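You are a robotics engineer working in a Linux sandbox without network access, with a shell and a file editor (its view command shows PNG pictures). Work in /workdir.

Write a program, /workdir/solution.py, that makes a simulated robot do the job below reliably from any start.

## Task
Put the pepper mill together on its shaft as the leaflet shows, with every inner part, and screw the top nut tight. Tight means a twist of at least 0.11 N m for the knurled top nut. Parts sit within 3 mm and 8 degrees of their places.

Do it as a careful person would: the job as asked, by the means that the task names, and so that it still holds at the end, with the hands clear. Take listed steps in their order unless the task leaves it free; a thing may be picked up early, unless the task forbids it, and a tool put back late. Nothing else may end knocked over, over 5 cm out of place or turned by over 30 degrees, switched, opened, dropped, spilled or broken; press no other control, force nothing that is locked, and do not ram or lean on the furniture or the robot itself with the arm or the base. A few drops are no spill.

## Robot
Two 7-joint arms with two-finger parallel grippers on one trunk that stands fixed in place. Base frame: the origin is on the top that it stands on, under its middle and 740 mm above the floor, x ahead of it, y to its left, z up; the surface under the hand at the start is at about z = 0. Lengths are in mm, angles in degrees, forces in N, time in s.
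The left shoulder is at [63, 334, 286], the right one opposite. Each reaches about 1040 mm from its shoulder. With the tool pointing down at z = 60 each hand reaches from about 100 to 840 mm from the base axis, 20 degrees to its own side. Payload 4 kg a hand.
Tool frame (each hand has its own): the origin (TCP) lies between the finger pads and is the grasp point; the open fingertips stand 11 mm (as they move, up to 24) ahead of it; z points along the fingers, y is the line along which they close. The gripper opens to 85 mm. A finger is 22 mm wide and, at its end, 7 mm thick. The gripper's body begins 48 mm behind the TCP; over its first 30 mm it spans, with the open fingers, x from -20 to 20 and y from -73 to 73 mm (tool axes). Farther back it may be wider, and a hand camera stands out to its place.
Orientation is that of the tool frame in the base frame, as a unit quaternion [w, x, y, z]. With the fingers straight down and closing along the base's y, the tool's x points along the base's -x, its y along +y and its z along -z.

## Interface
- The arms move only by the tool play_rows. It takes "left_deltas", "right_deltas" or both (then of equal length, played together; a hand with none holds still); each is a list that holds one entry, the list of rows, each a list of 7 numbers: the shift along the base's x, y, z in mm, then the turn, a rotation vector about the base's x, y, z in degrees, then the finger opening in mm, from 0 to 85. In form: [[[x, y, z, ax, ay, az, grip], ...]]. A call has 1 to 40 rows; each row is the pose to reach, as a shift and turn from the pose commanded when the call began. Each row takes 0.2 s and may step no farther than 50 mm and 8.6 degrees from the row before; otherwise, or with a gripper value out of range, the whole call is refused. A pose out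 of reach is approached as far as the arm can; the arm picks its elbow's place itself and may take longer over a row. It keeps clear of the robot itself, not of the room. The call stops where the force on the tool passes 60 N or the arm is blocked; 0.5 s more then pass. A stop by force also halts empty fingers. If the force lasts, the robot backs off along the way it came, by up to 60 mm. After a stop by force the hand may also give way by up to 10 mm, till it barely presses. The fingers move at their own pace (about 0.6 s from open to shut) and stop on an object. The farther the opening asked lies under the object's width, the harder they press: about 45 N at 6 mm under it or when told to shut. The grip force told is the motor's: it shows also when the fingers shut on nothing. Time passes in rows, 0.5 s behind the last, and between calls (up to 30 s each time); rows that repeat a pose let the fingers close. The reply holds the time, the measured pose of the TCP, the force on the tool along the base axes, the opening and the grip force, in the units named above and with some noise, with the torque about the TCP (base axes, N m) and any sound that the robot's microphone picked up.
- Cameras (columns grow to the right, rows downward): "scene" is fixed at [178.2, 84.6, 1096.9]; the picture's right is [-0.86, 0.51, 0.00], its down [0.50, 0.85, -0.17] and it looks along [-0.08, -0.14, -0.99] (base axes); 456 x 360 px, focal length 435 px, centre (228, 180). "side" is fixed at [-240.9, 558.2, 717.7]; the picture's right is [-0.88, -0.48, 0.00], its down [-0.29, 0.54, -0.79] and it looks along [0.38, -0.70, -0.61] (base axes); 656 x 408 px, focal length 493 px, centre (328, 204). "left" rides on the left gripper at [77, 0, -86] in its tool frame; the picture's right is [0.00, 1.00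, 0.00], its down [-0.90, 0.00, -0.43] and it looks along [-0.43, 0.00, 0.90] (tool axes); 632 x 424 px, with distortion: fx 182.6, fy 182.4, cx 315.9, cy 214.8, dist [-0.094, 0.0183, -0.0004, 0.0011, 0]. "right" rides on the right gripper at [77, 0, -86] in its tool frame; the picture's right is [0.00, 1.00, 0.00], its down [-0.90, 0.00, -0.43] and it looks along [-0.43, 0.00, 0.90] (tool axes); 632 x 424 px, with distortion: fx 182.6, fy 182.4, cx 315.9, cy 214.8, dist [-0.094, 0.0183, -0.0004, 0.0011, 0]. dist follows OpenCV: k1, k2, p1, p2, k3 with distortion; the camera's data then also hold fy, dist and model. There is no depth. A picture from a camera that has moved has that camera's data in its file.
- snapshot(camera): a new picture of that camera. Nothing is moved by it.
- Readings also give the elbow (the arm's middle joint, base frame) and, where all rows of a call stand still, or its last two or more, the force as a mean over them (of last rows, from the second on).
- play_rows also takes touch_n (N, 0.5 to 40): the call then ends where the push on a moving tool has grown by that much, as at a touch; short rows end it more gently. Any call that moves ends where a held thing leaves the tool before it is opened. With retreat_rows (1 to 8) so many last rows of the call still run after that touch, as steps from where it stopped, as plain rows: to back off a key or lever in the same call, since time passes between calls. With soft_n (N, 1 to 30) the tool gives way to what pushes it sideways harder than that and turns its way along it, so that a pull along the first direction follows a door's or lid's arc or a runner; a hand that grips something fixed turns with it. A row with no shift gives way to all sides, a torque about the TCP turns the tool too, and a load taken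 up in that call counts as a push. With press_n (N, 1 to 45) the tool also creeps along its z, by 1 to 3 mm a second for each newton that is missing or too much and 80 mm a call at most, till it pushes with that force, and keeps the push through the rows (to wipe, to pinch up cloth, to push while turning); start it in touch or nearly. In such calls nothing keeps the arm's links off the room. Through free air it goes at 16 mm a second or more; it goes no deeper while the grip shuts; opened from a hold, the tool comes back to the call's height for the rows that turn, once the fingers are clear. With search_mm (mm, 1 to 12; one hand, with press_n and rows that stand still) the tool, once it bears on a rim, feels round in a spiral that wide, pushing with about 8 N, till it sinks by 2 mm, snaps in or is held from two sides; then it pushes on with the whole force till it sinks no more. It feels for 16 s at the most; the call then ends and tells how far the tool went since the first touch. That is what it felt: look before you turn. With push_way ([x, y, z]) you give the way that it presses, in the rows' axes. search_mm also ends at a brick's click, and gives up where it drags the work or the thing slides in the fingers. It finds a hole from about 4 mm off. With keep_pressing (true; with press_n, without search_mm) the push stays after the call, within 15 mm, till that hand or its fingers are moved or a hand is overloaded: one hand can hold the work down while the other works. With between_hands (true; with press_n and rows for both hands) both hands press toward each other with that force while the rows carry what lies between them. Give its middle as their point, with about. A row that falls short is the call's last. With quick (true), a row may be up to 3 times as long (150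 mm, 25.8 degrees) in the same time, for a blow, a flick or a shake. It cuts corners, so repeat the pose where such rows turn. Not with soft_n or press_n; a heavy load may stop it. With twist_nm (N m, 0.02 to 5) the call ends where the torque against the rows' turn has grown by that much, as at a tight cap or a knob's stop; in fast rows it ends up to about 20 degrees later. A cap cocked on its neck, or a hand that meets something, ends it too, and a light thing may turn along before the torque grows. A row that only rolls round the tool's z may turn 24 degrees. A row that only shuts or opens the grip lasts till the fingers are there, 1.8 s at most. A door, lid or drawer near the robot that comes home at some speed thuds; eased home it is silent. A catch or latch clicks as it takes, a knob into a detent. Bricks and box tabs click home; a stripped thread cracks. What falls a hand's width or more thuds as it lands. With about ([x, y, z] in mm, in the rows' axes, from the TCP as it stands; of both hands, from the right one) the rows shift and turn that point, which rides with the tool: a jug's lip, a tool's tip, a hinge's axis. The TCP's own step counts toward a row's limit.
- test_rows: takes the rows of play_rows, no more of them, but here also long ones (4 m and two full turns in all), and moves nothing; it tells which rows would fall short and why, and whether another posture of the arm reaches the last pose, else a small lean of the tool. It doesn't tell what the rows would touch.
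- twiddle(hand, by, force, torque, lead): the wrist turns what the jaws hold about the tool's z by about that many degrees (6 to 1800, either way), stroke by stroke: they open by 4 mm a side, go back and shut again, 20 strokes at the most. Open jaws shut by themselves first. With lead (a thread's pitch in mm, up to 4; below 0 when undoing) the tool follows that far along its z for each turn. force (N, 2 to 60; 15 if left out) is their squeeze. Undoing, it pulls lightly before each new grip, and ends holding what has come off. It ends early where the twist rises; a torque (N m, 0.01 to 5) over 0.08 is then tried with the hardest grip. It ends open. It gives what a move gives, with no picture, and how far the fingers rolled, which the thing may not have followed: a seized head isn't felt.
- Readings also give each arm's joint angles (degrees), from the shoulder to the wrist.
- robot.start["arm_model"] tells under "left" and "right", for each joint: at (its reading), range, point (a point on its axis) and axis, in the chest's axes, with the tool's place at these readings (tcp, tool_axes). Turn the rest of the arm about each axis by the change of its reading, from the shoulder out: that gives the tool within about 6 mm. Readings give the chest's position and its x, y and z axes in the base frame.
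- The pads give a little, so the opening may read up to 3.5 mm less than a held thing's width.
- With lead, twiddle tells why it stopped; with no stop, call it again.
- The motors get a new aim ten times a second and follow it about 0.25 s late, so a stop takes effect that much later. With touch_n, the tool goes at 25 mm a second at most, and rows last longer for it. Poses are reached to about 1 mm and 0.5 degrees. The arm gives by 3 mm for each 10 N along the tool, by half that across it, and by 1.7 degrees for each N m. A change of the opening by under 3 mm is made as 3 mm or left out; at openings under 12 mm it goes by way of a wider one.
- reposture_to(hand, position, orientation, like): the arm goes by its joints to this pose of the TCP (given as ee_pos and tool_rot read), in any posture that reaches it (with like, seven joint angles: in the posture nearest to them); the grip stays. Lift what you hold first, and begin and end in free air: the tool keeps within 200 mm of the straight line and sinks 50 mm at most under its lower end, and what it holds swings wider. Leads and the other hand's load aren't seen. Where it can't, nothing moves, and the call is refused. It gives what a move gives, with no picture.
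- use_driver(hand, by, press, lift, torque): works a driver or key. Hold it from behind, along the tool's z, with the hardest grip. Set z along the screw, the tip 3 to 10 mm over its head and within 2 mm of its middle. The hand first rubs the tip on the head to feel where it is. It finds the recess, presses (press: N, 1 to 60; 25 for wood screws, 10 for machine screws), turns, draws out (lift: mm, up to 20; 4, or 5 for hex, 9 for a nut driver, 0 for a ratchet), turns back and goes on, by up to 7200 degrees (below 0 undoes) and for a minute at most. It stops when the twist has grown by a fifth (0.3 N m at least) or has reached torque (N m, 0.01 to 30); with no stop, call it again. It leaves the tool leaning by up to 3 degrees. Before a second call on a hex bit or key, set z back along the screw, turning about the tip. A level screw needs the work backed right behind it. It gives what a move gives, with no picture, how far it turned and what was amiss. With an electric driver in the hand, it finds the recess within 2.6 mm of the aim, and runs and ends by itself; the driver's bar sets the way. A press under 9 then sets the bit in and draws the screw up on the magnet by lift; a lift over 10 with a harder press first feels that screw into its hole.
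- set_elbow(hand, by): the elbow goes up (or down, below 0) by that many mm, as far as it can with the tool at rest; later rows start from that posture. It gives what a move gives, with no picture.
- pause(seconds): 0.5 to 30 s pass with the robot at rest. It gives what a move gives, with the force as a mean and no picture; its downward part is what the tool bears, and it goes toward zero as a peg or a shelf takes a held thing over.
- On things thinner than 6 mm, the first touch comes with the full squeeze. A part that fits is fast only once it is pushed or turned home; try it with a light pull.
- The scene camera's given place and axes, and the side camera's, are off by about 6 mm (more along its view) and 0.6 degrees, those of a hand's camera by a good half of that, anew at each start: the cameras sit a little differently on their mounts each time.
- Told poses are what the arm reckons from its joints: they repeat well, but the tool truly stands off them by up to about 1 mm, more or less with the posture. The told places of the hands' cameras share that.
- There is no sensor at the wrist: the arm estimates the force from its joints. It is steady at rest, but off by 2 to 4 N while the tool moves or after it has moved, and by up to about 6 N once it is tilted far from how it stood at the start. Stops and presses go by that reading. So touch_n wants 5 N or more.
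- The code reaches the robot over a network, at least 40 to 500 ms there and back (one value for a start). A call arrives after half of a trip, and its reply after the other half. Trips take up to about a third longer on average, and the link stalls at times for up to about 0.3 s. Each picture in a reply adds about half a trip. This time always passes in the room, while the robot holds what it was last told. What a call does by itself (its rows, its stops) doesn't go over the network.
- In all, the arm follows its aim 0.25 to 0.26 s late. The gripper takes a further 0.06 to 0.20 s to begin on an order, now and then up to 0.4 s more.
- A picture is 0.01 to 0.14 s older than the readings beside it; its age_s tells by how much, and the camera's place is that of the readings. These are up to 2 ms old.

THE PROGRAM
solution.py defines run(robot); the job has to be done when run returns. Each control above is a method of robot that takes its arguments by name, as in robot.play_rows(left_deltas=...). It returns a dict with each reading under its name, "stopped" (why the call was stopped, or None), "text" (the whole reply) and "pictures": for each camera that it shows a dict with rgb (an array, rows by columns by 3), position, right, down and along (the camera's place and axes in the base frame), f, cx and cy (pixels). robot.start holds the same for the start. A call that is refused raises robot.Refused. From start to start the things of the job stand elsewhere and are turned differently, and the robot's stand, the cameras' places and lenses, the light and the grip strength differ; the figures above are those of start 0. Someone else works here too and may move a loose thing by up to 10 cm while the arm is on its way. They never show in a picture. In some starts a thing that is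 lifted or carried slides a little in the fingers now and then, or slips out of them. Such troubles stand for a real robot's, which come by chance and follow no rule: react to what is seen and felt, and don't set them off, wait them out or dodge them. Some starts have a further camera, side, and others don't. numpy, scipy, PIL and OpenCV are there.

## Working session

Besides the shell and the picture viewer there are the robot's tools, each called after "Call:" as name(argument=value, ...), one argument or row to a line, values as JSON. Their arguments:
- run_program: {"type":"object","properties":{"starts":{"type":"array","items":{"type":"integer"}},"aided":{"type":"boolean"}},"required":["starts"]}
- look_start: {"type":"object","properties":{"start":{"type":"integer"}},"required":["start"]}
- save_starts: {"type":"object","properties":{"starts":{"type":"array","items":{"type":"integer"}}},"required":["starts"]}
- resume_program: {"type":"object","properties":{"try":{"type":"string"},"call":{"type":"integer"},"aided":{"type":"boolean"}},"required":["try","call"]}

Start 0 reads:
t: 0.0
left_ee_pos: [541.9, -36.0, 296.9]
left_tool_rot: [0.0, 0.0, 1.0, 0.0]
left_wrist_force: [0.0, 0.0, 0.0]
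left_ft_torque: [0.0, 0.0, 0.0]
left_grip_width: 85.1
left_grip_force: 0.1
left_joint angles: [33.3, 44.4, -11.0, 42.7, 7.7, 93.4, 139.3]
left_elbow: [309.1, 174.2, 586.9]
right_ee_pos: [421.3, -464.1, 293.1]
right_tool_rot: [0.0, 0.0, 1.0, 0.001]
right_wrist_force: [0.0, 0.0, 0.0]
right_ft_torque: [0.0, 0.0, 0.0]
right_grip_width: 85.1
right_grip_force: 0.1
right_joint angles: [25.1, 16.7, 59.9, 97.3, -15.0, 74.7, -142.2]
right_elbow: [177.9, -284.0, 687.0]
chest position: [-0.1, 0.2, 285.7]
chest axes: [[1.0, 0.0004, 0.0], [-0.0004, 1.0, 0.0], [0.0, 0.0, 1.0]]
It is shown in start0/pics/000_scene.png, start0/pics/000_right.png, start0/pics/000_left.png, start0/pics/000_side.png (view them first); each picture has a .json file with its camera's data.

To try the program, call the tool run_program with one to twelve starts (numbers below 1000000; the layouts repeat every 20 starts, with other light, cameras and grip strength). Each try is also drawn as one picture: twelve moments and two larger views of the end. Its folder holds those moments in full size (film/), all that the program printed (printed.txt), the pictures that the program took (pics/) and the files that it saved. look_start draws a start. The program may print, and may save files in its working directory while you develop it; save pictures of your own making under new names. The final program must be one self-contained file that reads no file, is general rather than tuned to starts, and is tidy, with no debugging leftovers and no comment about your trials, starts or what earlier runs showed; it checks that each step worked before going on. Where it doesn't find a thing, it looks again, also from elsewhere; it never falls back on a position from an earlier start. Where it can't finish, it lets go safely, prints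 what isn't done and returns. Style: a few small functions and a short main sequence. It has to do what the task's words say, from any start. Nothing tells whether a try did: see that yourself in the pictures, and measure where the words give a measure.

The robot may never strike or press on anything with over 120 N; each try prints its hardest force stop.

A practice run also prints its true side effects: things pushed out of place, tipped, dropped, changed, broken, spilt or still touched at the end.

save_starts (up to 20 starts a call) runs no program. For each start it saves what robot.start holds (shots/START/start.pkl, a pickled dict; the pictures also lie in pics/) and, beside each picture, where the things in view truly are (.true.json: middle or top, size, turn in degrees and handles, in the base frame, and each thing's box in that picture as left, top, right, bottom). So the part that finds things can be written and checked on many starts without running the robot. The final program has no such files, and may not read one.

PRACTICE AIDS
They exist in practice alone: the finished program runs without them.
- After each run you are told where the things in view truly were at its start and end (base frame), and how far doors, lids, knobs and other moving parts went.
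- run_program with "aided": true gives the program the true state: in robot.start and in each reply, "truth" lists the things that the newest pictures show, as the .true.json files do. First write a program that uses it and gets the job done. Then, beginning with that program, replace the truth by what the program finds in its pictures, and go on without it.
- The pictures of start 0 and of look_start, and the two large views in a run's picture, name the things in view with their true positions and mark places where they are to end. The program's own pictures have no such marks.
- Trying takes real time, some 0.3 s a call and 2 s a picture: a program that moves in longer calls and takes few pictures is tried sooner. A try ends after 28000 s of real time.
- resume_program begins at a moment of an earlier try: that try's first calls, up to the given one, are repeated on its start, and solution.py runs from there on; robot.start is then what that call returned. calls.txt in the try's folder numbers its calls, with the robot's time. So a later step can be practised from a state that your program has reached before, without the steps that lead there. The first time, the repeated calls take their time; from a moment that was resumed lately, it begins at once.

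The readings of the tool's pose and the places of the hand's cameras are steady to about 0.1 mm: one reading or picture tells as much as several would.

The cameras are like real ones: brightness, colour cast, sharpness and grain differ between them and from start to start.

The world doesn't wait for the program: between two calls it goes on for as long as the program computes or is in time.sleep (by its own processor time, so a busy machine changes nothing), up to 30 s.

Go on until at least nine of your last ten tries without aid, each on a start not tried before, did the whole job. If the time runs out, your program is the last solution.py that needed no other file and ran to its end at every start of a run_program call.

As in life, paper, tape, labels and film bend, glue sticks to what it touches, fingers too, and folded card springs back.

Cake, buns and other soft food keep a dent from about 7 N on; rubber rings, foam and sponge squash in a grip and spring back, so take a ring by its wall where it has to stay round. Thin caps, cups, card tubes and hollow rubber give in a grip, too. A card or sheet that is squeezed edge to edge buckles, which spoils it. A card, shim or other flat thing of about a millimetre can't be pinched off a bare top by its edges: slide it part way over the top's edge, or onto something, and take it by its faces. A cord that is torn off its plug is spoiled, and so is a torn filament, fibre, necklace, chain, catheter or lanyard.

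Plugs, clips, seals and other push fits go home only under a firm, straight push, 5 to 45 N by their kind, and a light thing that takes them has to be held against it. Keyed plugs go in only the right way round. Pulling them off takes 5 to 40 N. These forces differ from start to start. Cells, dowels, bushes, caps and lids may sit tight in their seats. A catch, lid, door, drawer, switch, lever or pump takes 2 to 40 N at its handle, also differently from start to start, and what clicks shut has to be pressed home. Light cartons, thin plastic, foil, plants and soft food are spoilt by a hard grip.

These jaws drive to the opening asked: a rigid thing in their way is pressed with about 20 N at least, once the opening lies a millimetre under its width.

```bash
cd /workdir; ls -laR . | head -50; cat start0/pics/*.json; nproc; free -g; python3 -c "import cv2, numpy, scipy; print(cv2.__version__, numpy.__version__, scipy.__version__)"
```

```text
.:
total 16
drwxr-xr-x  4 agent agent 4096 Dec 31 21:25 .
drwxr-xr-x 22 root  root  4096 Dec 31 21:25 ..
drwxr-xr-x  2 agent agent 4096 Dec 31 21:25 pics
drwxr-xr-x  3 agent agent 4096 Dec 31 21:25 start0

./pics:
total 8
drwxr-xr-x 2 agent agent 4096 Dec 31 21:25 .
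drwxr-xr-x 4 agent agent 4096 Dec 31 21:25 ..

./start0:
total 12
drwxr-xr-x 3 agent agent 4096 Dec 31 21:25 .
drwxr-xr-x 4 agent agent 4096 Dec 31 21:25 ..
drwxr-xr-x 2 agent agent 4096 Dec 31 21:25 pics

./start0/pics:
total 1352
drwxr-xr-x 2 agent agent   4096 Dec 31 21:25 .
drwxr-xr-x 3 agent agent   4096 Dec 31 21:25 ..
-rw-r--r-- 1 agent agent    267 Jan  1  1970 000_left.json
-rw-r--r-- 1 agent agent 377152 Jan  1  1970 000_left.png
-rw-r--r-- 1 agent agent    271 Jan  1  1970 000_right.json
-rw-r--r-- 1 agent agent 348724 Jan  1  1970 000_right.png
-rw-r--r-- 1 agent agent    195 Jan  1  1970 000_scene.json
-rw-r--r-- 1 agent agent 233650 Jan  1  1970 000_scene.png
-rw-r--r-- 1 agent agent    194 Jan  1  1970 000_side.json
-rw-r--r-- 1 agent agent 387537 Jan  1  1970 000_side.png
{"position": [466.2, -34.9, 383.4], "right": [-0.0011, 1.0, 0.0001], "down": [0.903, 0.001, 0.4298], "along": [0.4298, 0.0006, -0.903], "f": 182.6, "cx": 315.9, "cy": 214.8, "fy": 182.4, "dist": [-0.094, 0.0183, -0.0004, 0.0011, 0], "model": "radial", "age_s": 0.026}{"position": [345.0, -464.2, 379.5], "right": [-0.0012, 1.0, 0.0009], "down": [0.9027, 0.0007, 0.4301], "along": [0.4301, 0.0013, -0.9027], "f": 182.6, "cx": 315.9, "cy": 214.8, "fy": 182.4, "dist": [-0.094, 0.0183, -0.0004, 0.0011, 0], "model": "radial", "age_s": 0.033}{"position": [178.2, 84.6, 1096.9], "right": [-0.8597, 0.5108, 0.0], "down": [0.5038, 0.8478, -0.1658], "along": [-0.0847, -0.1425, -0.9862], "f": 435.0, "cx": 228.0, "cy": 180.0, "age_s": 0.076}{"position": [-240.9, 558.2, 717.7], "right": [-0.878, -0.4787, 0.0], "down": [-0.2923, 0.536, -0.792], "along": [0.3792, -0.6953, -0.6105], "f": 493.2, "cx": 328.0, "cy": 204.0, "age_s": 0.079}2
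               total        used        free      shared  buff/cache   available
Mem:               3           0           3           0           0           3
Swap:              0           0           0
4.12.0 2.3.5 1.16.1
```

View /workdir/start0/pics/000_scene.png

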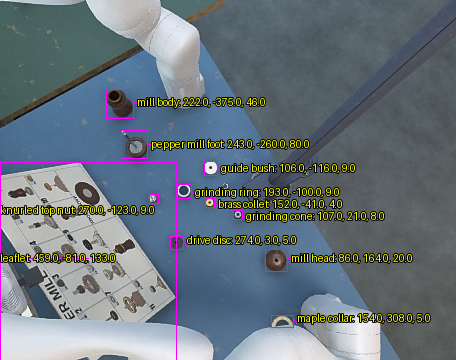

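View /workdir/start0/pics/000_right.png

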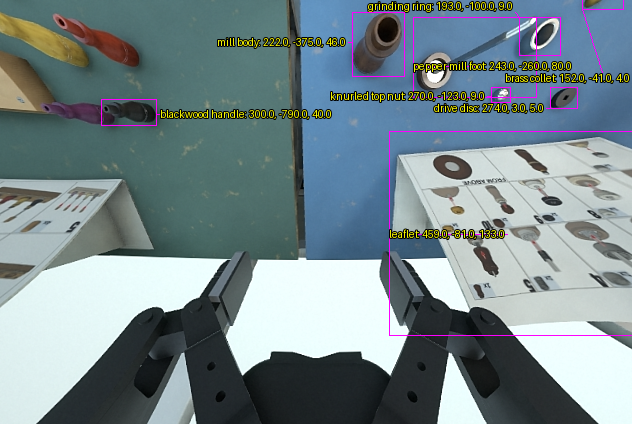

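View /workdir/start0/pics/000_left.png

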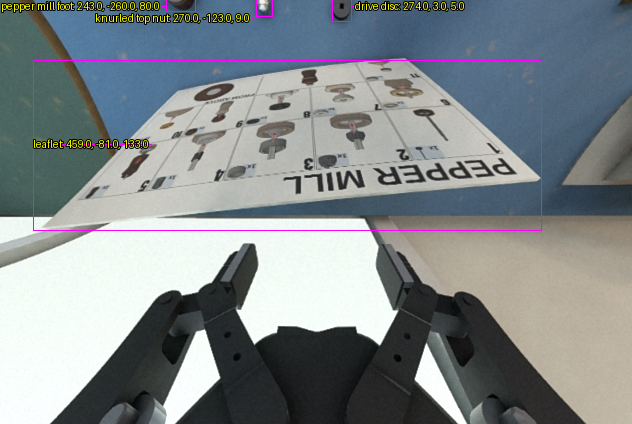

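View /workdir/start0/pics/000_side.png

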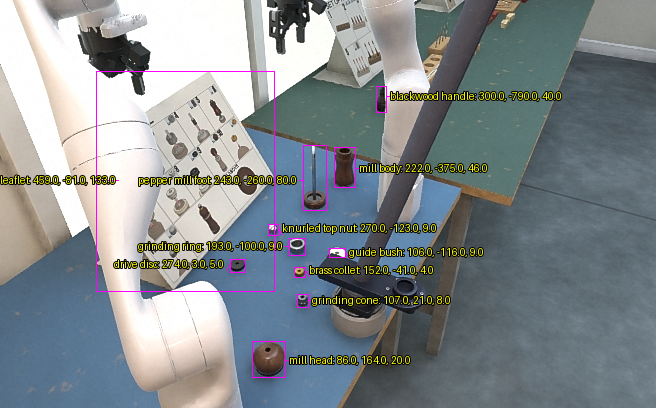

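Call:
save_starts(
  starts=[0,1,2,3,4,5,6,7,8,9,10,11,12,13,14,15,16,17,18,19],
)

```text
shots/0: start.pkl, pics/000_scene.true.json, pics/000_right.true.json, pics/000_left.true.json, pics/000_side.true.json
shots/1: start.pkl, pics/000_scene.true.json, pics/000_right.true.json, pics/000_left.true.json, pics/000_side.true.json
shots/2: start.pkl, pics/000_scene.true.json, pics/000_right.true.json, pics/000_left.true.json, pics/000_side.true.json
shots/3: start.pkl, pics/000_scene.true.json, pics/000_right.true.json, pics/000_left.true.json, pics/000_side.true.json
shots/4: start.pkl, pics/000_scene.true.json, pics/000_right.true.json, pics/000_left.true.json, pics/000_side.true.json
shots/5: start.pkl, pics/000_scene.true.json, pics/000_right.true.json, pics/000_left.true.json, pics/000_side.true.json
shots/6: start.pkl, pics/000_scene.true.json, pics/000_right.true.json, pics/000_left.true.json, pics/000_side.true.json
shots/7: start.pkl, pics/000_scene.true.json, pics/000_right.true.json, pics/000_left.true.json, pics/000_side.true.json
shots/8: start.pkl, pics/000_scene.true.json, pics/000_right.true.json, pics/000_left.true.json, pics/000_side.true.json
shots/9: start.pkl, pics/000_scene.true.json, pics/000_right.true.json, pics/000_left.true.json, pics/000_side.true.json
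shots/10: start.pkl, pics/000_scene.true.json, pics/000_right.true.json, pics/000_left.true.json, pics/000_side.true.json
shots/11: start.pkl, pics/000_scene.true.json, pics/000_right.true.json, pics/000_left.true.json, pics/000_side.true.json
shots/12: start.pkl, pics/000_scene.true.json, pics/000_right.true.json, pics/000_left.true.json, pics/000_side.true.json
shots/13: start.pkl, pics/000_scene.true.json, pics/000_right.true.json, pics/000_left.true.json, pics/000_side.true.json
shots/14: start.pkl, pics/000_scene.true.json, pics/000_right.true.json, pics/000_left.true.json, pics/000_side.true.json
shots/15: start.pkl, pics/000_scene.true.json, pics/000_right.true.json, pics/000_left.true.json, pics/000_side.true.json
shots/16: start.pkl, pics/000_scene.true.json, pics/000_right.true.json, pics/000_left.true.json, pics/000_side.true.json
shots/17: start.pkl, pics/000_scene.true.json, pics/000_right.true.json, pics/000_left.true.json, pics/000_side.true.json
shots/18: start.pkl, pics/000_scene.true.json, pics/000_right.true.json, pics/000_left.true.json, pics/000_side.true.json
shots/19: start.pkl, pics/000_scene.true.json, pics/000_right.true.json, pics/000_left.true.json, pics/000_side.true.json
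```

```bash
cd /workdir; ls shots/0 shots/0/pics; cat shots/0/pics/000_scene.true.json; echo; python3 -c "
import pickle
d=pickle.load(open('shots/0/start.pkl','rb'))
for k,v in d.items():
    if k=='pictures':
        for c,p in v.items(): print(c,{a:(b if a!='rgb' else b.shape) for a,b in p.items()})
    else: print(k,v)
"
```

```text
shots/0:
pics
start.pkl

shots/0/pics:
000_left.json
000_left.png
000_left.true.json
000_right.json
000_right.png
000_right.true.json
000_scene.json
000_scene.png
000_scene.true.json
000_side.json
000_side.png
000_side.true.json
{"time_s": 0.0, "things": [{"name": "pepper mill foot", "centre": [243.0, -260.0, 80.0], "size": [54.0, 54.0, 159.0], "yaw": -90.0, "tilt": 0, "foot_top_z": [0.0, 159.0], "box": [121, 130, 147, 158]}, {"name": "grinding cone", "centre": [107.0, 21.0, 8.0], "size": [22.0, 22.0, 16.0], "yaw": 156.0, "tilt": 0, "foot_top_z": [0.0, 16.0], "box": [233, 210, 242, 219]}, {"name": "grinding ring", "centre": [193.0, -100.0, 9.0], "size": [33.0, 33.0, 18.0], "yaw": -100.0, "tilt": 0, "foot_top_z": [0.0, 18.0], "box": [177, 184, 191, 198]}, {"name": "mill body", "centre": [222.0, -375.0, 46.0], "size": [52.0, 52.0, 92.0], "yaw": 61.0, "tilt": 0, "foot_top_z": [0.0, 92.0], "box": [106, 89, 133, 118]}, {"name": "maple collar", "centre": [154.0, 308.0, 5.0], "size": [51.0, 51.0, 10.0], "yaw": -35.0, "tilt": 0, "foot_top_z": [0.0, 10.0], "box": [271, 315, 293, 327]}, {"name": "guide bush", "centre": [106.0, -116.0, 9.0], "size": [32.0, 32.0, 17.0], "yaw": -85.0, "tilt": 0, "foot_top_z": [0.0, 17.0], "box": [204, 161, 217, 175]}, {"name": "drive disc", "centre": [274.0, 3.0, 5.0], "size": [30.0, 30.0, 9.0], "yaw": 84.0, "tilt": 0, "foot_top_z": [0.0, 9.0], "box": [170, 236, 183, 249]}, {"name": "mill head", "centre": [86.0, 164.0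, 20.0], "size": [52.0, 52.0, 40.0], "yaw": -23.0, "tilt": 0, "foot_top_z": [0.0, 40.0], "box": [265, 249, 287, 271]}, {"name": "brass collet", "centre": [152.0, -41.0, 4.0], "size": [21.0, 21.0, 8.0], "yaw": -122.0, "tilt": 0, "foot_top_z": [0.0, 8.0], "box": [205, 198, 214, 207]}, {"name": "knurled top nut", "centre": [270.0, -123.0, 9.0], "size": [21.0, 21.0, 18.0], "yaw": 84.0, "tilt": 0, "foot_top_z": [0.0, 18.0], "box": [149, 194, 158, 203]}, {"name": "leaflet", "centre": [459.0, -81.0, 133.0], "size": [420.0, 193.0, 265.0], "yaw": -84.0, "tilt": 0, "foot_top_z": [0.0, 265.0], "box": [0, 162, 176, 360]}, {"name": "blackwood handle", "centre": [300.0, -790.0, 40.0], "size": [34.0, 34.0, 80.0], "yaw": 90.0, "tilt": 0, "foot_top_z": [0.0, 80.0]}]}
stopped None
text t: 0.0
left_ee_pos: [541.9, -36.0, 296.9]
left_tool_rot: [0.0, 0.0, 1.0, 0.0]
left_wrist_force: [0.0, 0.0, 0.0]
left_ft_torque: [0.0, 0.0, 0.0]
left_grip_width: 85.1
left_grip_force: 0.1
left_joint angles: [33.3, 44.4, -11.0, 42.7, 7.7, 93.4, 139.3]
left_elbow: [309.1, 174.2, 586.9]
right_ee_pos: [421.3, -464.1, 293.1]
right_tool_rot: [0.0, 0.0, 1.0, 0.001]
right_wrist_force: [0.0, 0.0, 0.0]
right_ft_torque: [0.0, 0.0, 0.0]
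right_grip_width: 85.1
right_grip_force: 0.1
right_joint angles: [25.1, 16.7, 59.9, 97.3, -15.0, 74.7, -142.2]
right_elbow: [177.9, -284.0, 687.0]
chest position: [-0.1, 0.2, 285.7]
chest axes: [[1.0, 0.0004, 0.0], [-0.0004, 1.0, 0.0], [0.0, 0.0, 1.0]]
t 0.0
left_ee_pos [541.9, -36.0, 296.9]
left_tool_rot [0.0, 0.0, 1.0, 0.0]
left_wrist_force [0.0, 0.0, 0.0]
left_ft_torque [0.0, 0.0, 0.0]
left_grip_width 85.1
left_grip_force 0.1
left_joint angles [33.3, 44.4, -11.0, 42.7, 7.7, 93.4, 139.3]
left_elbow [309.1, 174.2, 586.9]
right_ee_pos [421.3, -464.1, 293.1]
right_tool_rot [0.0, 0.0, 1.0, 0.001]
right_wrist_force [0.0, 0.0, 0.0]
right_ft_torque [0.0, 0.0, 0.0]
right_grip_width 85.1
right_grip_force 0.1
right_joint angles [25.1, 16.7, 59.9, 97.3, -15.0, 74.7, -142.2]
right_elbow [177.9, -284.0, 687.0]
chest position [-0.1, 0.2, 285.7]
chest axes [[1.0, 0.0004, 0.0], [-0.0004, 1.0, 0.0], [0.0, 0.0, 1.0]]
scene {'position': array([ 178.2,   84.6, 1096.9]), 'right': array([-0.8597,  0.5108,  0.    ]), 'down': array([ 0.5038,  0.8478, -0.1658]), 'along': array([-0.0847, -0.1425, -0.9862]), 'f': 435.0, 'cx': 228.0, 'cy': 180.0, 'age_s': 0.076, 'rgb': (360, 456, 3)}
right {'position': array([ 345. , -464.2,  379.5]), 'right': array([-1.2e-03,  1.0e+00,  9.0e-04]), 'down': array([9.027e-01, 7.000e-04, 4.301e-01]), 'along': array([ 0.4301,  0.0013, -0.9027]), 'f': 182.6, 'cx': 315.9, 'cy': 214.8, 'fy': 182.4, 'dist': array([-0.094 ,  0.0183, -0.0004,  0.0011,  0.    ]), 'model': 'radial', 'age_s': 0.033, 'rgb': (424, 632, 3)}
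left {'position': array([466.2, -34.9, 383.4]), 'right': array([-1.1e-03,  1.0e+00,  1.0e-04]), 'down': array([0.903 , 0.001 , 0.4298]), 'along': array([ 4.298e-01,  6.000e-04, -9.030e-01]), 'f': 182.6, 'cx': 315.9, 'cy': 214.8, 'fy': 182.4, 'dist': array([-0.094 ,  0.0183, -0.0004,  0.0011,  0.    ]), 'model': 'radial', 'age_s': 0.026, 'rgb': (424, 632, 3)}
side {'position': array([-240.9,  558.2,  717.7]), 'right': array([-0.878 , -0.4787,  0.    ]), 'down': array([-0.2923,  0.536 , -0.792 ]), 'along': array([ 0.3792, -0.6953, -0.6105]), 'f': 493.2, 'cx': 328.0, 'cy': 204.0, 'age_s': 0.079, 'rgb': (408, 656, 3)}
arm_model {'left': {'at': [33.27, 44.44, -10.98, 42.66, 7.68, 93.42, 139.31], 'range': [[-175.0, 175.0], [-126.0, 126.0], [-175.0, 175.0], [2.0, 145.0], [-175.0, 175.0], [-117.0, 117.0], [-175.0, 175.0]], 'point': [[60.0, 330.0, -128.3], [62.9, 334.5, 0.0], [189.6, 259.0, 150.3], [308.6, 173.5, 301.3], [462.2, 33.1, 314.5], [542.3, -36.0, 320.8], [542.1, -36.1, 153.4]], 'axis': [[0.0, 0.0, -1.0], [0.5485, 0.8361, 0.0], [0.5854, -0.384, 0.714], [0.6522, 0.7463, -0.1333], [0.7569, -0.6509, 0.0594], [0.652, 0.7582, 0.0001], [-0.0002, 0.0002, -1.0]], 'slides': [False, False, False, False, False, False, False], 'tcp': [542.1, -36.1, 11.3], 'tool_axes': [[-1.0, 0.0, 0.0002], [0.0, 1.0, 0.0002], [-0.0002, 0.0002, -1.0]]}, 'right': {'at': [25.06, 16.68, 59.86, 97.3, -14.98, 74.67, -142.21], 'range': [[-175.0, 175.0], [-126.0, 126.0], [-175.0, 175.0], [2.0, 145.0], [-175.0, 175.0], [-117.0, 117.0], [-175.0, 175.0]], 'point': [[60.0, -330.0, -128.3], [62.3, -334.9, 0.0], [119.7, -315.1, 201.6], [177.8, -284.3, 401.5], [340.2, -402.3, 344.8], [421.0, -464.7, 316.7], [421.2, -464.4, 149.3]], 'axis': [[0.0, 0.0, 1.0], [-0.4235, 0.9059, 0.0], [-0.2601, -0.1216, -0.9579], [0.5378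, 0.8057, -0.2483], [-0.7624, 0.5905, 0.2646], [0.6126, 0.7904, 0.001], [-0.0004, -0.001, 1.0]], 'slides': [False, False, False, False, False, False, False], 'tcp': [421.3, -464.3, 7.2], 'tool_axes': [[-1.0, -0.0003, -0.0004], [-0.0003, 1.0, 0.001], [0.0004, 0.001, -1.0]]}}
```

```bash
cd /workdir; cat > tr.py <<'E'
import json,glob,pickle
def truth(s):
    T={}
    for f in sorted(glob.glob(f'shots/{s}/pics/*.true.json')):
        for t in json.load(open(f))['things']:
            T.setdefault(t['name'],t)
    return T
if __name__=='__main__':
  for s in range(20):
    d=pickle.load(open(f'shots/{s}/start.pkl','rb'))
    print('---',s,d['left_ee_pos'],d['right_ee_pos'],d['chest position'],list(d['pictures']), d['arm_model']['left']['point'][1])
    for n,t in truth(s).items():
        print('   ',n,t['centre'],t['size'],t['yaw'],t['tilt'],{k:v for k,v in t.items() if k not in('name','centre','size','yaw','tilt','box','foot_top_z')})
E
python3 tr.py
```

```text
--- 0 [541.9, -36.0, 296.9] [421.3, -464.1, 293.1] [-0.1, 0.2, 285.7] ['scene', 'right', 'left', 'side'] [62.9, 334.5, 0.0]
    pepper mill foot [243.0, -260.0, 80.0] [54.0, 54.0, 159.0] -90.0 0 {}
    grinding cone [107.0, 21.0, 8.0] [22.0, 22.0, 16.0] 156.0 0 {}
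    grinding ring [193.0, -100.0, 9.0] [33.0, 33.0, 18.0] -100.0 0 {}
    mill body [222.0, -375.0, 46.0] [52.0, 52.0, 92.0] 61.0 0 {}
    maple collar [154.0, 308.0, 5.0] [51.0, 51.0, 10.0] -35.0 0 {}
    guide bush [106.0, -116.0, 9.0] [32.0, 32.0, 17.0] -85.0 0 {}
    drive disc [274.0, 3.0, 5.0] [30.0, 30.0, 9.0] 84.0 0 {}
    mill head [86.0, 164.0, 20.0] [52.0, 52.0, 40.0] -23.0 0 {}
    brass collet [152.0, -41.0, 4.0] [21.0, 21.0, 8.0] -122.0 0 {}
    knurled top nut [270.0, -123.0, 9.0] [21.0, 21.0, 18.0] 84.0 0 {}
    leaflet [459.0, -81.0, 133.0] [420.0, 193.0, 265.0] -84.0 0 {}
    blackwood handle [300.0, -790.0, 40.0] [34.0, 34.0, 80.0] 90.0 0 {}
--- 1 [540.0, -61.3, 333.6] [431.3, -455.3, 346.6] [-0.1, 0.0, 285.6] ['scene', 'right', 'left', 'side'] [63.5, 334.1, 0.0]
    pepper mill foot [136.0, -156.0, 80.0] [54.0, 54.0, 159.0] -70.0 0 {}
    grinding cone [40.0, 152.0, 8.0] [22.0, 22.0, 16.0] -141.0 0 {}
    grinding ring [155.0, 21.0, 9.0] [33.0, 33.0, 18.0] 18.0 0 {}
    mill spring [238.0, 249.0, 9.0] [13.0, 13.0, 18.0] 76.0 0 {}
    mill body [118.0, -48.0, 46.0] [52.0, 52.0, 92.0] -168.0 0 {}
    maple collar [241.0, -102.0, 5.0] [51.0, 51.0, 10.0] -126.0 0 {}
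    guide bush [136.0, -253.0, 9.0] [32.0, 32.0, 17.0] 28.0 0 {}
    drive disc [317.0, 220.0, 5.0] [30.0, 30.0, 9.0] 111.0 0 {}
    mill head [225.0, 60.0, 20.0] [52.0, 52.0, 40.0] -101.0 0 {}
    brass collet [126.0, 102.0, 4.0] [21.0, 21.0, 8.0] 82.0 0 {}
    knurled top nut [254.0, -229.0, 9.0] [21.0, 21.0, 18.0] 105.0 0 {}
    leaflet [485.0, 58.0, 133.0] [420.0, 193.0, 265.0] -88.0 0 {}
    blackwood handle [300.0, -690.0, 40.0] [34.0, 34.0, 80.0] 90.0 0 {}
--- 2 [479.8, 255.6, 332.5] [435.4, -147.9, 289.1] [-0.1, -0.2, 285.8] ['scene', 'right', 'left', 'side'] [57.7, 334.9, 0.0]
    pepper mill foot [104.0, 219.0, 80.0] [54.0, 54.0, 159.0] 80.0 0 {}
    grinding cone [197.0, -30.0, 8.0] [22.0, 22.0, 16.0] -94.0 0 {}
    grinding ring [169.0, -221.0, 9.0] [33.0, 33.0, 18.0] 15.0 0 {}
    mill spring [251.0, 210.0, 9.0] [13.0, 13.0, 18.0] 133.0 0 {}
    mill body [271.0, -93.0, 46.0] [52.0, 52.0, 92.0] 87.0 0 {}
    maple collar [206.0, 107.0, 5.0] [51.0, 51.0, 10.0] 121.0 0 {}
    guide bush [208.0, -85.0, 9.0] [32.0, 32.0, 17.0] 72.0 0 {}
    drive disc [84.0, 131.0, 5.0] [30.0, 30.0, 9.0] -30.0 0 {}
    mill head [269.0, 377.0, 20.0] [52.0, 52.0, 40.0] -148.0 0 {}
    brass collet [116.0, -263.0, 4.0] [21.0, 21.0, 8.0] -61.0 0 {}
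    knurled top nut [212.0, -305.0, 9.0] [21.0, 21.0, 18.0] -2.0 0 {}
    leaflet [451.0, 15.0, 133.0] [420.0, 193.0, 265.0] -79.0 0 {}
--- 3 [459.2, -25.9, 359.1] [445.6, -617.0, 305.8] [-0.1, -0.1, 285.9] ['scene', 'right', 'left', 'side'] [62.5, 334.8, 0.0]
    pepper mill foot [308.0, -213.0, 80.0] [54.0, 54.0, 159.0] -57.0 0 {}
    grinding cone [247.0, 93.0, 8.0] [22.0, 22.0, 16.0] 99.0 0 {}
    grinding ring [48.0, 187.0, 9.0] [33.0, 33.0, 18.0] -153.0 0 {}
    mill spring [94.0, 246.0, 9.0] [13.0, 13.0, 18.0] 153.0 0 {}
    mill body [198.0, -134.0, 46.0] [52.0, 52.0, 92.0] 170.0 0 {}
    maple collar [153.0, 358.0, 5.0] [51.0, 51.0, 10.0] 148.0 0 {}
    guide bush [281.0, -290.0, 9.0] [32.0, 32.0, 17.0] -8.0 0 {}
    drive disc [309.0, -85.0, 5.0] [30.0, 30.0, 9.0] 24.0 0 {}
    mill head [94.0, -16.0, 20.0] [52.0, 52.0, 40.0] -26.0 0 {}
    brass collet [134.0, -282.0, 4.0] [21.0, 21.0, 8.0] -128.0 0 {}
    knurled top nut [81.0, -163.0, 9.0] [21.0, 21.0, 18.0] 60.0 0 {}
    leaflet [486.0, -48.0, 133.0] [420.0, 193.0, 265.0] -97.0 0 {}
    blackwood handle [300.0, -690.0, 40.0] [34.0, 34.0, 80.0] 90.0 0 {}
    purpleheart handle [300.0, -780.0, 40.0] [34.0, 34.0, 80.0] 90.0 0 {}
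    padauk handle [210.0, -690.0, 40.0] [34.0, 34.0, 80.0] 90.0 0 {}
    boxwood handle [210.0, -780.0, 40.0] [34.0, 34.0, 80.0] 90.0 0 {}
--- 4 [460.1, -8.0, 358.9] [479.1, -572.6, 266.4] [-0.1, 0.0, 285.6] ['scene', 'right', 'left', 'side'] [62.0, 335.0, 0.0]
    pepper mill foot [254.0, -193.0, 80.0] [54.0, 54.0, 159.0] 162.0 0 {}
    grinding cone [113.0, 49.0, 8.0] [22.0, 22.0, 16.0] -36.0 0 {}
    grinding ring [333.0, -320.0, 9.0] [33.0, 33.0, 18.0] 136.0 0 {}
    mill spring [274.0, 369.0, 9.0] [13.0, 13.0, 18.0] -81.0 0 {}
    mill body [236.0, -86.0, 46.0] [52.0, 52.0, 92.0] -117.0 0 {}
    maple collar [293.0, 37.0, 5.0] [51.0, 51.0, 10.0] -116.0 0 {}
    guide bush [131.0, -129.0, 9.0] [32.0, 32.0, 17.0] 47.0 0 {}
    drive disc [141.0, 306.0, 5.0] [30.0, 30.0, 9.0] 44.0 0 {}
    mill head [94.0, 175.0, 20.0] [52.0, 52.0, 40.0] -92.0 0 {}
    brass collet [181.0, -14.0, 4.0] [21.0, 21.0, 8.0] 110.0 0 {}
    knurled top nut [320.0, -172.0, 9.0] [21.0, 21.0, 18.0] 19.0 0 {}
    leaflet [467.0, -62.0, 133.0] [420.0, 193.0, 265.0] -90.0 0 {}
    blackwood handle [300.0, -690.0, 40.0] [34.0, 34.0, 80.0] 90.0 0 {}
    purpleheart handle [300.0, -780.0, 40.0] [34.0, 34.0, 80.0] 90.0 0 {}
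    padauk handle [210.0, -690.0, 40.0] [34.0, 34.0, 80.0] 90.0 0 {}
    boxwood handle [210.0, -780.0, 40.0] [34.0, 34.0, 80.0] 90.0 0 {}
--- 5 [375.1, 502.6, 332.4] [370.5, 65.3, 326.1] [0.0, 0.1, 285.8] ['scene', 'right', 'left', 'side'] [60.1, 335.4, 0.0]
    pepper mill foot [220.0, 263.0, 80.0] [54.0, 54.0, 159.0] 19.0 0 {}
    grinding cone [319.0, 77.0, 8.0] [22.0, 22.0, 16.0] 29.0 0 {}
    grinding ring [14.0, 159.0, 9.0] [33.0, 33.0, 18.0] -140.0 0 {}
    mill spring [207.0, 143.0, 9.0] [13.0, 13.0, 18.0] -178.0 0 {}
    mill body [310.0, -276.0, 46.0] [52.0, 52.0, 92.0] 112.0 0 {}
    maple collar [140.0, 132.0, 5.0] [51.0, 51.0, 10.0] 97.0 0 {}
    guide bush [263.0, -29.0, 9.0] [32.0, 32.0, 17.0] -65.0 0 {}
    drive disc [120.0, 217.0, 5.0] [30.0, 30.0, 9.0] 36.0 0 {}
    mill head [203.0, 352.0, 20.0] [52.0, 52.0, 40.0] -178.0 0 {}
    brass collet [271.0, 42.0, 4.0] [21.0, 21.0, 8.0] 106.0 0 {}
    knurled top nut [45.0, -70.0, 9.0] [21.0, 21.0, 18.0] -142.0 0 {}
    leaflet [487.0, 18.0, 133.0] [420.0, 193.0, 265.0] -99.0 0 {}
    walnut spindle [260.0, 555.0, 57.0] [16.0, 16.0, 95.0] 90.0 0 {}
    drilled spindle block [260.0, 630.0, 10.0] [196.0, 48.0, 20.0] -90.0 0 {}
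--- 6 [428.1, 167.4, 356.2] [498.2, -217.7, 300.7] [-0.0, 0.0, 285.6] ['scene', 'right', 'left', 'side'] [60.0, 335.4, 0.0]
    pepper mill foot [278.0, 43.0, 80.0] [54.0, 54.0, 159.0] 63.0 0 {}
    grinding cone [204.0, -48.0, 8.0] [22.0, 22.0, 16.0] 4.0 0 {}
    grinding ring [281.0, -53.0, 9.0] [33.0, 33.0, 18.0] 162.0 0 {}
    mill body [91.0, -61.0, 46.0] [52.0, 52.0, 92.0] 16.0 0 {}
    maple collar [174.0, -142.0, 5.0] [51.0, 51.0, 10.0] 102.0 0 {}
    guide bush [287.0, -249.0, 9.0] [32.0, 32.0, 17.0] -130.0 0 {}
    drive disc [39.0, 130.0, 5.0] [30.0, 30.0, 9.0] -14.0 0 {}
    mill head [189.0, 353.0, 20.0] [52.0, 52.0, 40.0] -144.0 0 {}
    brass collet [89.0, -196.0, 4.0] [21.0, 21.0, 8.0] -57.0 0 {}
    knurled top nut [283.0, -153.0, 9.0] [21.0, 21.0, 18.0] -42.0 0 {}
    leaflet [468.0, 34.0, 133.0] [420.0, 193.0, 265.0] -96.0 0 {}
--- 7 [452.2, 85.8, 259.9] [414.5, -199.1, 354.3] [0.1, -0.1, 285.7] ['scene', 'right', 'left', 'side'] [61.5, 335.2, 0.0]
    pepper mill foot [206.0, 136.0, 80.0] [54.0, 54.0, 159.0] 86.0 0 {}
    grinding cone [274.0, -219.0, 8.0] [22.0, 22.0, 16.0] -146.0 0 {}
    grinding ring [290.0, -362.0, 9.0] [33.0, 33.0, 18.0] -167.0 0 {}
    mill spring [313.0, 156.0, 9.0] [13.0, 13.0, 18.0] 141.0 0 {}
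    mill body [238.0, -155.0, 46.0] [52.0, 52.0, 92.0] 20.0 0 {}
    maple collar [330.0, -133.0, 5.0] [51.0, 51.0, 10.0] -84.0 0 {}
    guide bush [70.0, -175.0, 9.0] [32.0, 32.0, 17.0] 154.0 0 {}
    drive disc [128.0, 199.0, 5.0] [30.0, 30.0, 9.0] -31.0 0 {}
    mill head [196.0, 250.0, 20.0] [52.0, 52.0, 40.0] 93.0 0 {}
    brass collet [281.0, -432.0, 4.0] [21.0, 21.0, 8.0] -12.0 0 {}
    knurled top nut [148.0, -22.0, 9.0] [21.0, 21.0, 18.0] 57.0 0 {}
    leaflet [488.0, -80.0, 133.0] [420.0, 193.0, 265.0] -86.0 0 {}
--- 8 [539.1, -69.4, 284.8] [415.2, -576.4, 301.4] [-0.1, -0.1, 286.0] ['scene', 'right', 'left', 'side'] [63.1, 334.4, 0.0]
    pepper mill foot [192.0, -182.0, 80.0] [54.0, 54.0, 159.0] 111.0 0 {}
    grinding cone [98.0, 409.0, 8.0] [22.0, 22.0, 16.0] 141.0 0 {}
    grinding ring [203.0, -51.0, 9.0] [33.0, 33.0, 18.0] 84.0 0 {}
    mill spring [154.0, 53.0, 9.0] [13.0, 13.0, 18.0] 92.0 0 {}
    mill body [307.0, -48.0, 46.0] [52.0, 52.0, 92.0] -162.0 0 {}
    maple collar [264.0, 71.0, 5.0] [51.0, 51.0, 10.0] 10.0 0 {}
    guide bush [222.0, -253.0, 9.0] [32.0, 32.0, 17.0] 153.0 0 {}
    drive disc [233.0, 153.0, 5.0] [30.0, 30.0, 9.0] -131.0 0 {}
    mill head [104.0, 115.0, 20.0] [52.0, 52.0, 40.0] 82.0 0 {}
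    brass collet [100.0, -186.0, 4.0] [21.0, 21.0, 8.0] 95.0 0 {}
    knurled top nut [100.0, -254.0, 9.0] [21.0, 21.0, 18.0] 49.0 0 {}
    leaflet [500.0, -37.0, 133.0] [420.0, 193.0, 265.0] -91.0 0 {}
    blackwood handle [300.0, -690.0, 40.0] [34.0, 34.0, 80.0] 90.0 0 {}
    purpleheart handle [300.0, -780.0, 40.0] [34.0, 34.0, 80.0] 90.0 0 {}
    padauk handle [210.0, -690.0, 40.0] [34.0, 34.0, 80.0] 90.0 0 {}
    boxwood handle [210.0, -780.0, 40.0] [34.0, 34.0, 80.0] 90.0 0 {}
--- 9 [424.8, 176.4, 251.0] [416.6, -192.9, 349.4] [-0.2, 0.0, 285.9] ['scene', 'right', 'left', 'side'] [59.5, 335.4, 0.0]
    pepper mill foot [104.0, -8.0, 80.0] [54.0, 54.0, 159.0] 133.0 0 {}
    grinding cone [285.0, 57.0, 8.0] [22.0, 22.0, 16.0] -68.0 0 {}
    grinding ring [0.0, 130.0, 9.0] [33.0, 33.0, 18.0] -124.0 0 {}
    mill spring [228.0, 54.0, 9.0] [13.0, 13.0, 18.0] -19.0 0 {}
    mill body [235.0, -57.0, 46.0] [52.0, 52.0, 92.0] 36.0 0 {}
    maple collar [309.0, 254.0, 5.0] [51.0, 51.0, 10.0] -36.0 0 {}
    guide bush [256.0, -175.0, 9.0] [32.0, 32.0, 17.0] -2.0 0 {}
    drive disc [210.0, 434.0, 5.0] [30.0, 30.0, 9.0] 146.0 0 {}
    mill head [201.0, 309.0, 20.0] [52.0, 52.0, 40.0] -132.0 0 {}
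    brass collet [37.0, -174.0, 4.0] [21.0, 21.0, 8.0] 179.0 0 {}
    knurled top nut [81.0, -163.0, 9.0] [21.0, 21.0, 18.0] 101.0 0 {}
    leaflet [497.0, 45.0, 133.0] [420.0, 193.0, 265.0] -90.0 0 {}
--- 10 [426.4, 172.5, 312.6] [483.6, -248.3, 317.7] [0.0, -0.0, 286.0] ['scene', 'right', 'left', 'side'] [59.4, 335.3, 0.0]
    pepper mill foot [216.0, 270.0, 80.0] [54.0, 54.0, 159.0] 69.0 0 {}
    grinding cone [187.0, -28.0, 8.0] [22.0, 22.0, 16.0] 107.0 0 {}
    grinding ring [192.0, -255.0, 9.0] [33.0, 33.0, 18.0] -60.0 0 {}
    mill spring [210.0, -72.0, 9.0] [13.0, 13.0, 18.0] 78.0 0 {}
    mill body [296.0, -207.0, 46.0] [52.0, 52.0, 92.0] 108.0 0 {}
    maple collar [79.0, 204.0, 5.0] [51.0, 51.0, 10.0] -34.0 0 {}
    guide bush [161.0, -85.0, 9.0] [32.0, 32.0, 17.0] -164.0 0 {}
    drive disc [218.0, 77.0, 5.0] [30.0, 30.0, 9.0] 44.0 0 {}
    mill head [140.0, 50.0, 20.0] [52.0, 52.0, 40.0] 154.0 0 {}
    brass collet [341.0, -69.0, 4.0] [21.0, 21.0, 8.0] -11.0 0 {}
    knurled top nut [172.0, -137.0, 9.0] [21.0, 21.0, 18.0] -64.0 0 {}
    leaflet [494.0, -43.0, 133.0] [420.0, 193.0, 265.0] -86.0 0 {}
--- 11 [459.3, -24.5, 359.3] [433.2, -517.0, 283.1] [-0.1, 0.1, 285.8] ['scene', 'right', 'left', 'side'] [62.4, 334.8, 0.0]
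    pepper mill foot [147.0, -20.0, 80.0] [54.0, 54.0, 159.0] 1.0 0 {}
    grinding cone [97.0, -242.0, 8.0] [22.0, 22.0, 16.0] -159.0 0 {}
    grinding ring [111.0, 54.0, 9.0] [33.0, 33.0, 18.0] 56.0 0 {}
    mill body [299.0, -398.0, 46.0] [52.0, 52.0, 92.0] -122.0 0 {}
    maple collar [209.0, 174.0, 5.0] [51.0, 51.0, 10.0] 170.0 0 {}
    guide bush [252.0, -158.0, 9.0] [32.0, 32.0, 17.0] -145.0 0 {}
    drive disc [108.0, 123.0, 5.0] [30.0, 30.0, 9.0] -59.0 0 {}
    mill head [31.0, 158.0, 20.0] [52.0, 52.0, 40.0] 131.0 0 {}
    brass collet [144.0, -269.0, 4.0] [21.0, 21.0, 8.0] -109.0 0 {}
    knurled top nut [162.0, -434.0, 9.0] [21.0, 21.0, 18.0] -112.0 0 {}
    leaflet [408.0, 32.0, 133.0] [420.0, 193.0, 265.0] -87.0 0 {}
    blackwood handle [300.0, -790.0, 40.0] [34.0, 34.0, 80.0] 90.0 0 {}
    padauk handle [210.0, -790.0, 40.0] [34.0, 34.0, 80.0] 90.0 0 {}
--- 12 [445.1, 114.2, 288.6] [458.3, -292.0, 296.4] [0.1, -0.1, 285.8] ['scene', 'right', 'left', 'side'] [60.6, 335.3, 0.0]
    pepper mill foot [132.0, 139.0, 80.0] [54.0, 54.0, 159.0] -31.0 0 {}
    grinding cone [124.0, 215.0, 8.0] [22.0, 22.0, 16.0] -98.0 0 {}
    grinding ring [229.0, 150.0, 9.0] [33.0, 33.0, 18.0] 170.0 0 {}
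    mill spring [324.0, 33.0, 9.0] [13.0, 13.0, 18.0] 138.0 0 {}
    mill body [185.0, -278.0, 46.0] [52.0, 52.0, 92.0] -82.0 0 {}
    maple collar [274.0, 258.0, 5.0] [51.0, 51.0, 10.0] -88.0 0 {}
    guide bush [157.0, -190.0, 9.0] [32.0, 32.0, 17.0] 175.0 0 {}
    drive disc [218.0, 47.0, 5.0] [30.0, 30.0, 9.0] 17.0 0 {}
    mill head [220.0, -87.0, 20.0] [52.0, 52.0, 40.0] 178.0 0 {}
    brass collet [210.0, -8.0, 4.0] [21.0, 21.0, 8.0] 39.0 0 {}
    knurled top nut [119.0, 46.0, 9.0] [21.0, 21.0, 18.0] 58.0 0 {}
    leaflet [484.0, -28.0, 133.0] [420.0, 193.0, 265.0] -93.0 0 {}
--- 13 [428.6, 167.2, 317.8] [457.3, -294.2, 304.7] [-0.1, -0.0, 285.9] ['scene', 'right', 'left', 'side'] [59.6, 335.4, 0.0]
    pepper mill foot [323.0, -95.0, 80.0] [54.0, 54.0, 159.0] -57.0 0 {}
    grinding cone [151.0, 35.0, 8.0] [22.0, 22.0, 16.0] -175.0 0 {}
    grinding ring [292.0, 38.0, 9.0] [33.0, 33.0, 18.0] -46.0 0 {}
    mill spring [347.0, 118.0, 9.0] [13.0, 13.0, 18.0] 142.0 0 {}
    mill body [169.0, -93.0, 46.0] [52.0, 52.0, 92.0] 125.0 0 {}
    maple collar [160.0, 329.0, 5.0] [51.0, 51.0, 10.0] 86.0 0 {}
    guide bush [156.0, 101.0, 9.0] [32.0, 32.0, 17.0] 98.0 0 {}
    drive disc [370.0, 176.0, 5.0] [30.0, 30.0, 9.0] 121.0 0 {}
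    mill head [168.0, 240.0, 20.0] [52.0, 52.0, 40.0] 123.0 0 {}
    brass collet [200.0, -182.0, 4.0] [21.0, 21.0, 8.0] 46.0 0 {}
    knurled top nut [67.0, -251.0, 9.0] [21.0, 21.0, 18.0] -49.0 0 {}
    leaflet [517.0, 12.0, 133.0] [420.0, 193.0, 265.0] -93.0 0 {}
--- 14 [452.8, -81.2, 303.2] [441.9, -609.0, 257.1] [0.0, -0.2, 285.8] ['scene', 'right', 'left', 'side'] [64.2, 333.4, 0.0]
    pepper mill foot [95.0, -160.0, 80.0] [54.0, 54.0, 159.0] -22.0 0 {}
    grinding cone [315.0, 284.0, 8.0] [22.0, 22.0, 16.0] -170.0 0 {}
    grinding ring [220.0, 198.0, 9.0] [33.0, 33.0, 18.0] -136.0 0 {}
    mill spring [72.0, -16.0, 9.0] [13.0, 13.0, 18.0] 39.0 0 {}
    mill body [387.0, -278.0, 46.0] [52.0, 52.0, 92.0] 158.0 0 {}
    maple collar [241.0, 314.0, 5.0] [51.0, 51.0, 10.0] -112.0 0 {}
    guide bush [209.0, -253.0, 9.0] [32.0, 32.0, 17.0] -23.0 0 {}
    drive disc [189.0, -10.0, 5.0] [30.0, 30.0, 9.0] -171.0 0 {}
    mill head [271.0, -59.0, 20.0] [52.0, 52.0, 40.0] 106.0 0 {}
    brass collet [308.0, -140.0, 4.0] [21.0, 21.0, 8.0] -83.0 0 {}
    knurled top nut [241.0, -136.0, 9.0] [21.0, 21.0, 18.0] 11.0 0 {}
    leaflet [508.0, 65.0, 133.0] [420.0, 193.0, 265.0] -98.0 0 {}
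    blackwood handle [300.0, -690.0, 40.0] [34.0, 34.0, 80.0] 90.0 0 {}
    purpleheart handle [300.0, -780.0, 40.0] [34.0, 34.0, 80.0] 90.0 0 {}
    padauk handle [210.0, -690.0, 40.0] [34.0, 34.0, 80.0] 90.0 0 {}
    boxwood handle [210.0, -780.0, 40.0] [34.0, 34.0, 80.0] 90.0 0 {}
--- 15 [437.1, 141.9, 318.0] [456.9, -295.0, 327.8] [-0.0, -0.0, 285.9] ['scene', 'right', 'left', 'side'] [60.3, 335.4, 0.0]
    pepper mill foot [211.0, 62.0, 80.0] [54.0, 54.0, 159.0] -105.0 0 {}
    grinding cone [272.0, -1.0, 8.0] [22.0, 22.0, 16.0] 10.0 0 {}
    grinding ring [310.0, -244.0, 9.0] [33.0, 33.0, 18.0] -118.0 0 {}
    mill spring [292.0, -36.0, 9.0] [13.0, 13.0, 18.0] -7.0 0 {}
    mill body [140.0, -93.0, 46.0] [52.0, 52.0, 92.0] -92.0 0 {}
    maple collar [29.0, 101.0, 5.0] [51.0, 51.0, 10.0] -178.0 0 {}
    guide bush [204.0, -118.0, 9.0] [32.0, 32.0, 17.0] 81.0 0 {}
    drive disc [75.0, 42.0, 5.0] [30.0, 30.0, 9.0] 12.0 0 {}
    mill head [175.0, 302.0, 20.0] [52.0, 52.0, 40.0] -44.0 0 {}
    brass collet [-14.0, -161.0, 4.0] [21.0, 21.0, 8.0] 65.0 0 {}
    knurled top nut [162.0, -224.0, 9.0] [21.0, 21.0, 18.0] 23.0 0 {}
    leaflet [480.0, 141.0, 133.0] [420.0, 193.0, 265.0] -84.0 0 {}
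--- 16 [375.0, 552.0, 336.5] [371.5, 57.0, 321.8] [-0.0, 0.2, 286.0] ['scene', 'right', 'left', 'side'] [58.8, 335.2, 0.0]
    pepper mill foot [163.0, 3.0, 80.0] [54.0, 54.0, 159.0] -48.0 0 {}
    grinding cone [-76.0, 37.0, 8.0] [22.0, 22.0, 16.0] -169.0 0 {}
    grinding ring [-6.0, 247.0, 9.0] [33.0, 33.0, 18.0] 30.0 0 {}
    mill body [236.0, 259.0, 46.0] [52.0, 52.0, 92.0] 34.0 0 {}
    maple collar [109.0, -166.0, 5.0] [51.0, 51.0, 10.0] -134.0 0 {}
    guide bush [172.0, 158.0, 9.0] [32.0, 32.0, 17.0] -108.0 0 {}
    drive disc [-58.0, 97.0, 5.0] [30.0, 30.0, 9.0] -92.0 0 {}
    mill head [24.0, 90.0, 20.0] [52.0, 52.0, 40.0] -171.0 0 {}
    brass collet [214.0, 352.0, 4.0] [21.0, 21.0, 8.0] -155.0 0 {}
    knurled top nut [163.0, 328.0, 9.0] [21.0, 21.0, 18.0] 13.0 0 {}
--- 17 [459.3, -17.9, 359.2] [422.1, -463.5, 284.6] [0.2, 0.0, 285.7] ['scene', 'right', 'left', 'side'] [62.1, 334.9, 0.0]
    pepper mill foot [199.0, -306.0, 80.0] [54.0, 54.0, 159.0] 138.0 0 {}
    grinding cone [321.0, 9.0, 8.0] [22.0, 22.0, 16.0] 27.0 0 {}
    grinding ring [193.0, -197.0, 9.0] [33.0, 33.0, 18.0] 41.0 0 {}
    mill spring [185.0, -75.0, 9.0] [13.0, 13.0, 18.0] -75.0 0 {}
    mill body [355.0, -316.0, 46.0] [52.0, 52.0, 92.0] -166.0 0 {}
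    maple collar [113.0, 227.0, 5.0] [51.0, 51.0, 10.0] 160.0 0 {}
    guide bush [273.0, -117.0, 9.0] [32.0, 32.0, 17.0] 6.0 0 {}
    drive disc [135.0, -71.0, 5.0] [30.0, 30.0, 9.0] -121.0 0 {}
    mill head [284.0, 130.0, 20.0] [52.0, 52.0, 40.0] -103.0 0 {}
    brass collet [28.0, -179.0, 4.0] [21.0, 21.0, 8.0] 157.0 0 {}
    knurled top nut [159.0, -5.0, 9.0] [21.0, 21.0, 18.0] 147.0 0 {}
    leaflet [501.0, -28.0, 133.0] [420.0, 193.0, 265.0] -80.0 0 {}
    blackwood handle [300.0, -790.0, 40.0] [34.0, 34.0, 80.0] 90.0 0 {}
--- 18 [494.6, 226.9, 303.6] [482.3, -250.7, 309.9] [0.0, -0.2, 285.7] ['scene', 'right', 'left', 'side'] [57.6, 334.8, 0.0]
    pepper mill foot [265.0, 93.0, 80.0] [54.0, 54.0, 159.0] 82.0 0 {}
    grinding cone [183.0, 147.0, 8.0] [22.0, 22.0, 16.0] 149.0 0 {}
    grinding ring [195.0, 20.0, 9.0] [33.0, 33.0, 18.0] -147.0 0 {}
    mill spring [237.0, 159.0, 9.0] [13.0, 13.0, 18.0] -163.0 0 {}
    mill body [127.0, -62.0, 46.0] [52.0, 52.0, 92.0] 135.0 0 {}
    maple collar [96.0, 192.0, 5.0] [51.0, 51.0, 10.0] 153.0 0 {}
    guide bush [176.0, -279.0, 9.0] [32.0, 32.0, 17.0] 117.0 0 {}
    drive disc [415.0, 246.0, 5.0] [30.0, 30.0, 9.0] -41.0 0 {}
    mill head [227.0, 373.0, 20.0] [52.0, 52.0, 40.0] -98.0 0 {}
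    brass collet [298.0, -61.0, 4.0] [21.0, 21.0, 8.0] -167.0 0 {}
    knurled top nut [108.0, -234.0, 9.0] [21.0, 21.0, 18.0] 0.0 0 {}
    leaflet [476.0, -109.0, 133.0] [420.0, 193.0, 265.0] -78.0 0 {}
--- 19 [543.2, -14.7, 350.9] [432.1, -619.1, 307.3] [-0.1, -0.1, 286.0] ['scene', 'right', 'left', 'side'] [62.9, 334.5, 0.0]
    pepper mill foot [246.0, 61.0, 80.0] [54.0, 54.0, 159.0] -81.0 0 {}
    grinding cone [89.0, 14.0, 8.0] [22.0, 22.0, 16.0] 100.0 0 {}
    grinding ring [110.0, -155.0, 9.0] [33.0, 33.0, 18.0] 42.0 0 {}
    mill spring [304.0, -49.0, 9.0] [13.0, 13.0, 18.0] -55.0 0 {}
    mill body [53.0, -229.0, 46.0] [52.0, 52.0, 92.0] 155.0 0 {}
    maple collar [164.0, -15.0, 5.0] [51.0, 51.0, 10.0] -123.0 0 {}
    guide bush [147.0, -289.0, 9.0] [32.0, 32.0, 17.0] -147.0 0 {}
    drive disc [119.0, 138.0, 5.0] [30.0, 30.0, 9.0] -16.0 0 {}
    mill head [278.0, 196.0, 20.0] [52.0, 52.0, 40.0] -143.0 0 {}
    brass collet [257.0, -21.0, 4.0] [21.0, 21.0, 8.0] 66.0 0 {}
    knurled top nut [195.0, -351.0, 9.0] [21.0, 21.0, 18.0] -11.0 0 {}
    leaflet [501.0, -52.0, 133.0] [420.0, 193.0, 265.0] -93.0 0 {}
    blackwood handle [300.0, -690.0, 40.0] [34.0, 34.0, 80.0] 90.0 0 {}
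    purpleheart handle [300.0, -780.0, 40.0] [34.0, 34.0, 80.0] 90.0 0 {}
    padauk handle [210.0, -690.0, 40.0] [34.0, 34.0, 80.0] 90.0 0 {}
    boxwood handle [210.0, -780.0, 40.0] [34.0, 34.0, 80.0] 90.0 0 {}
```

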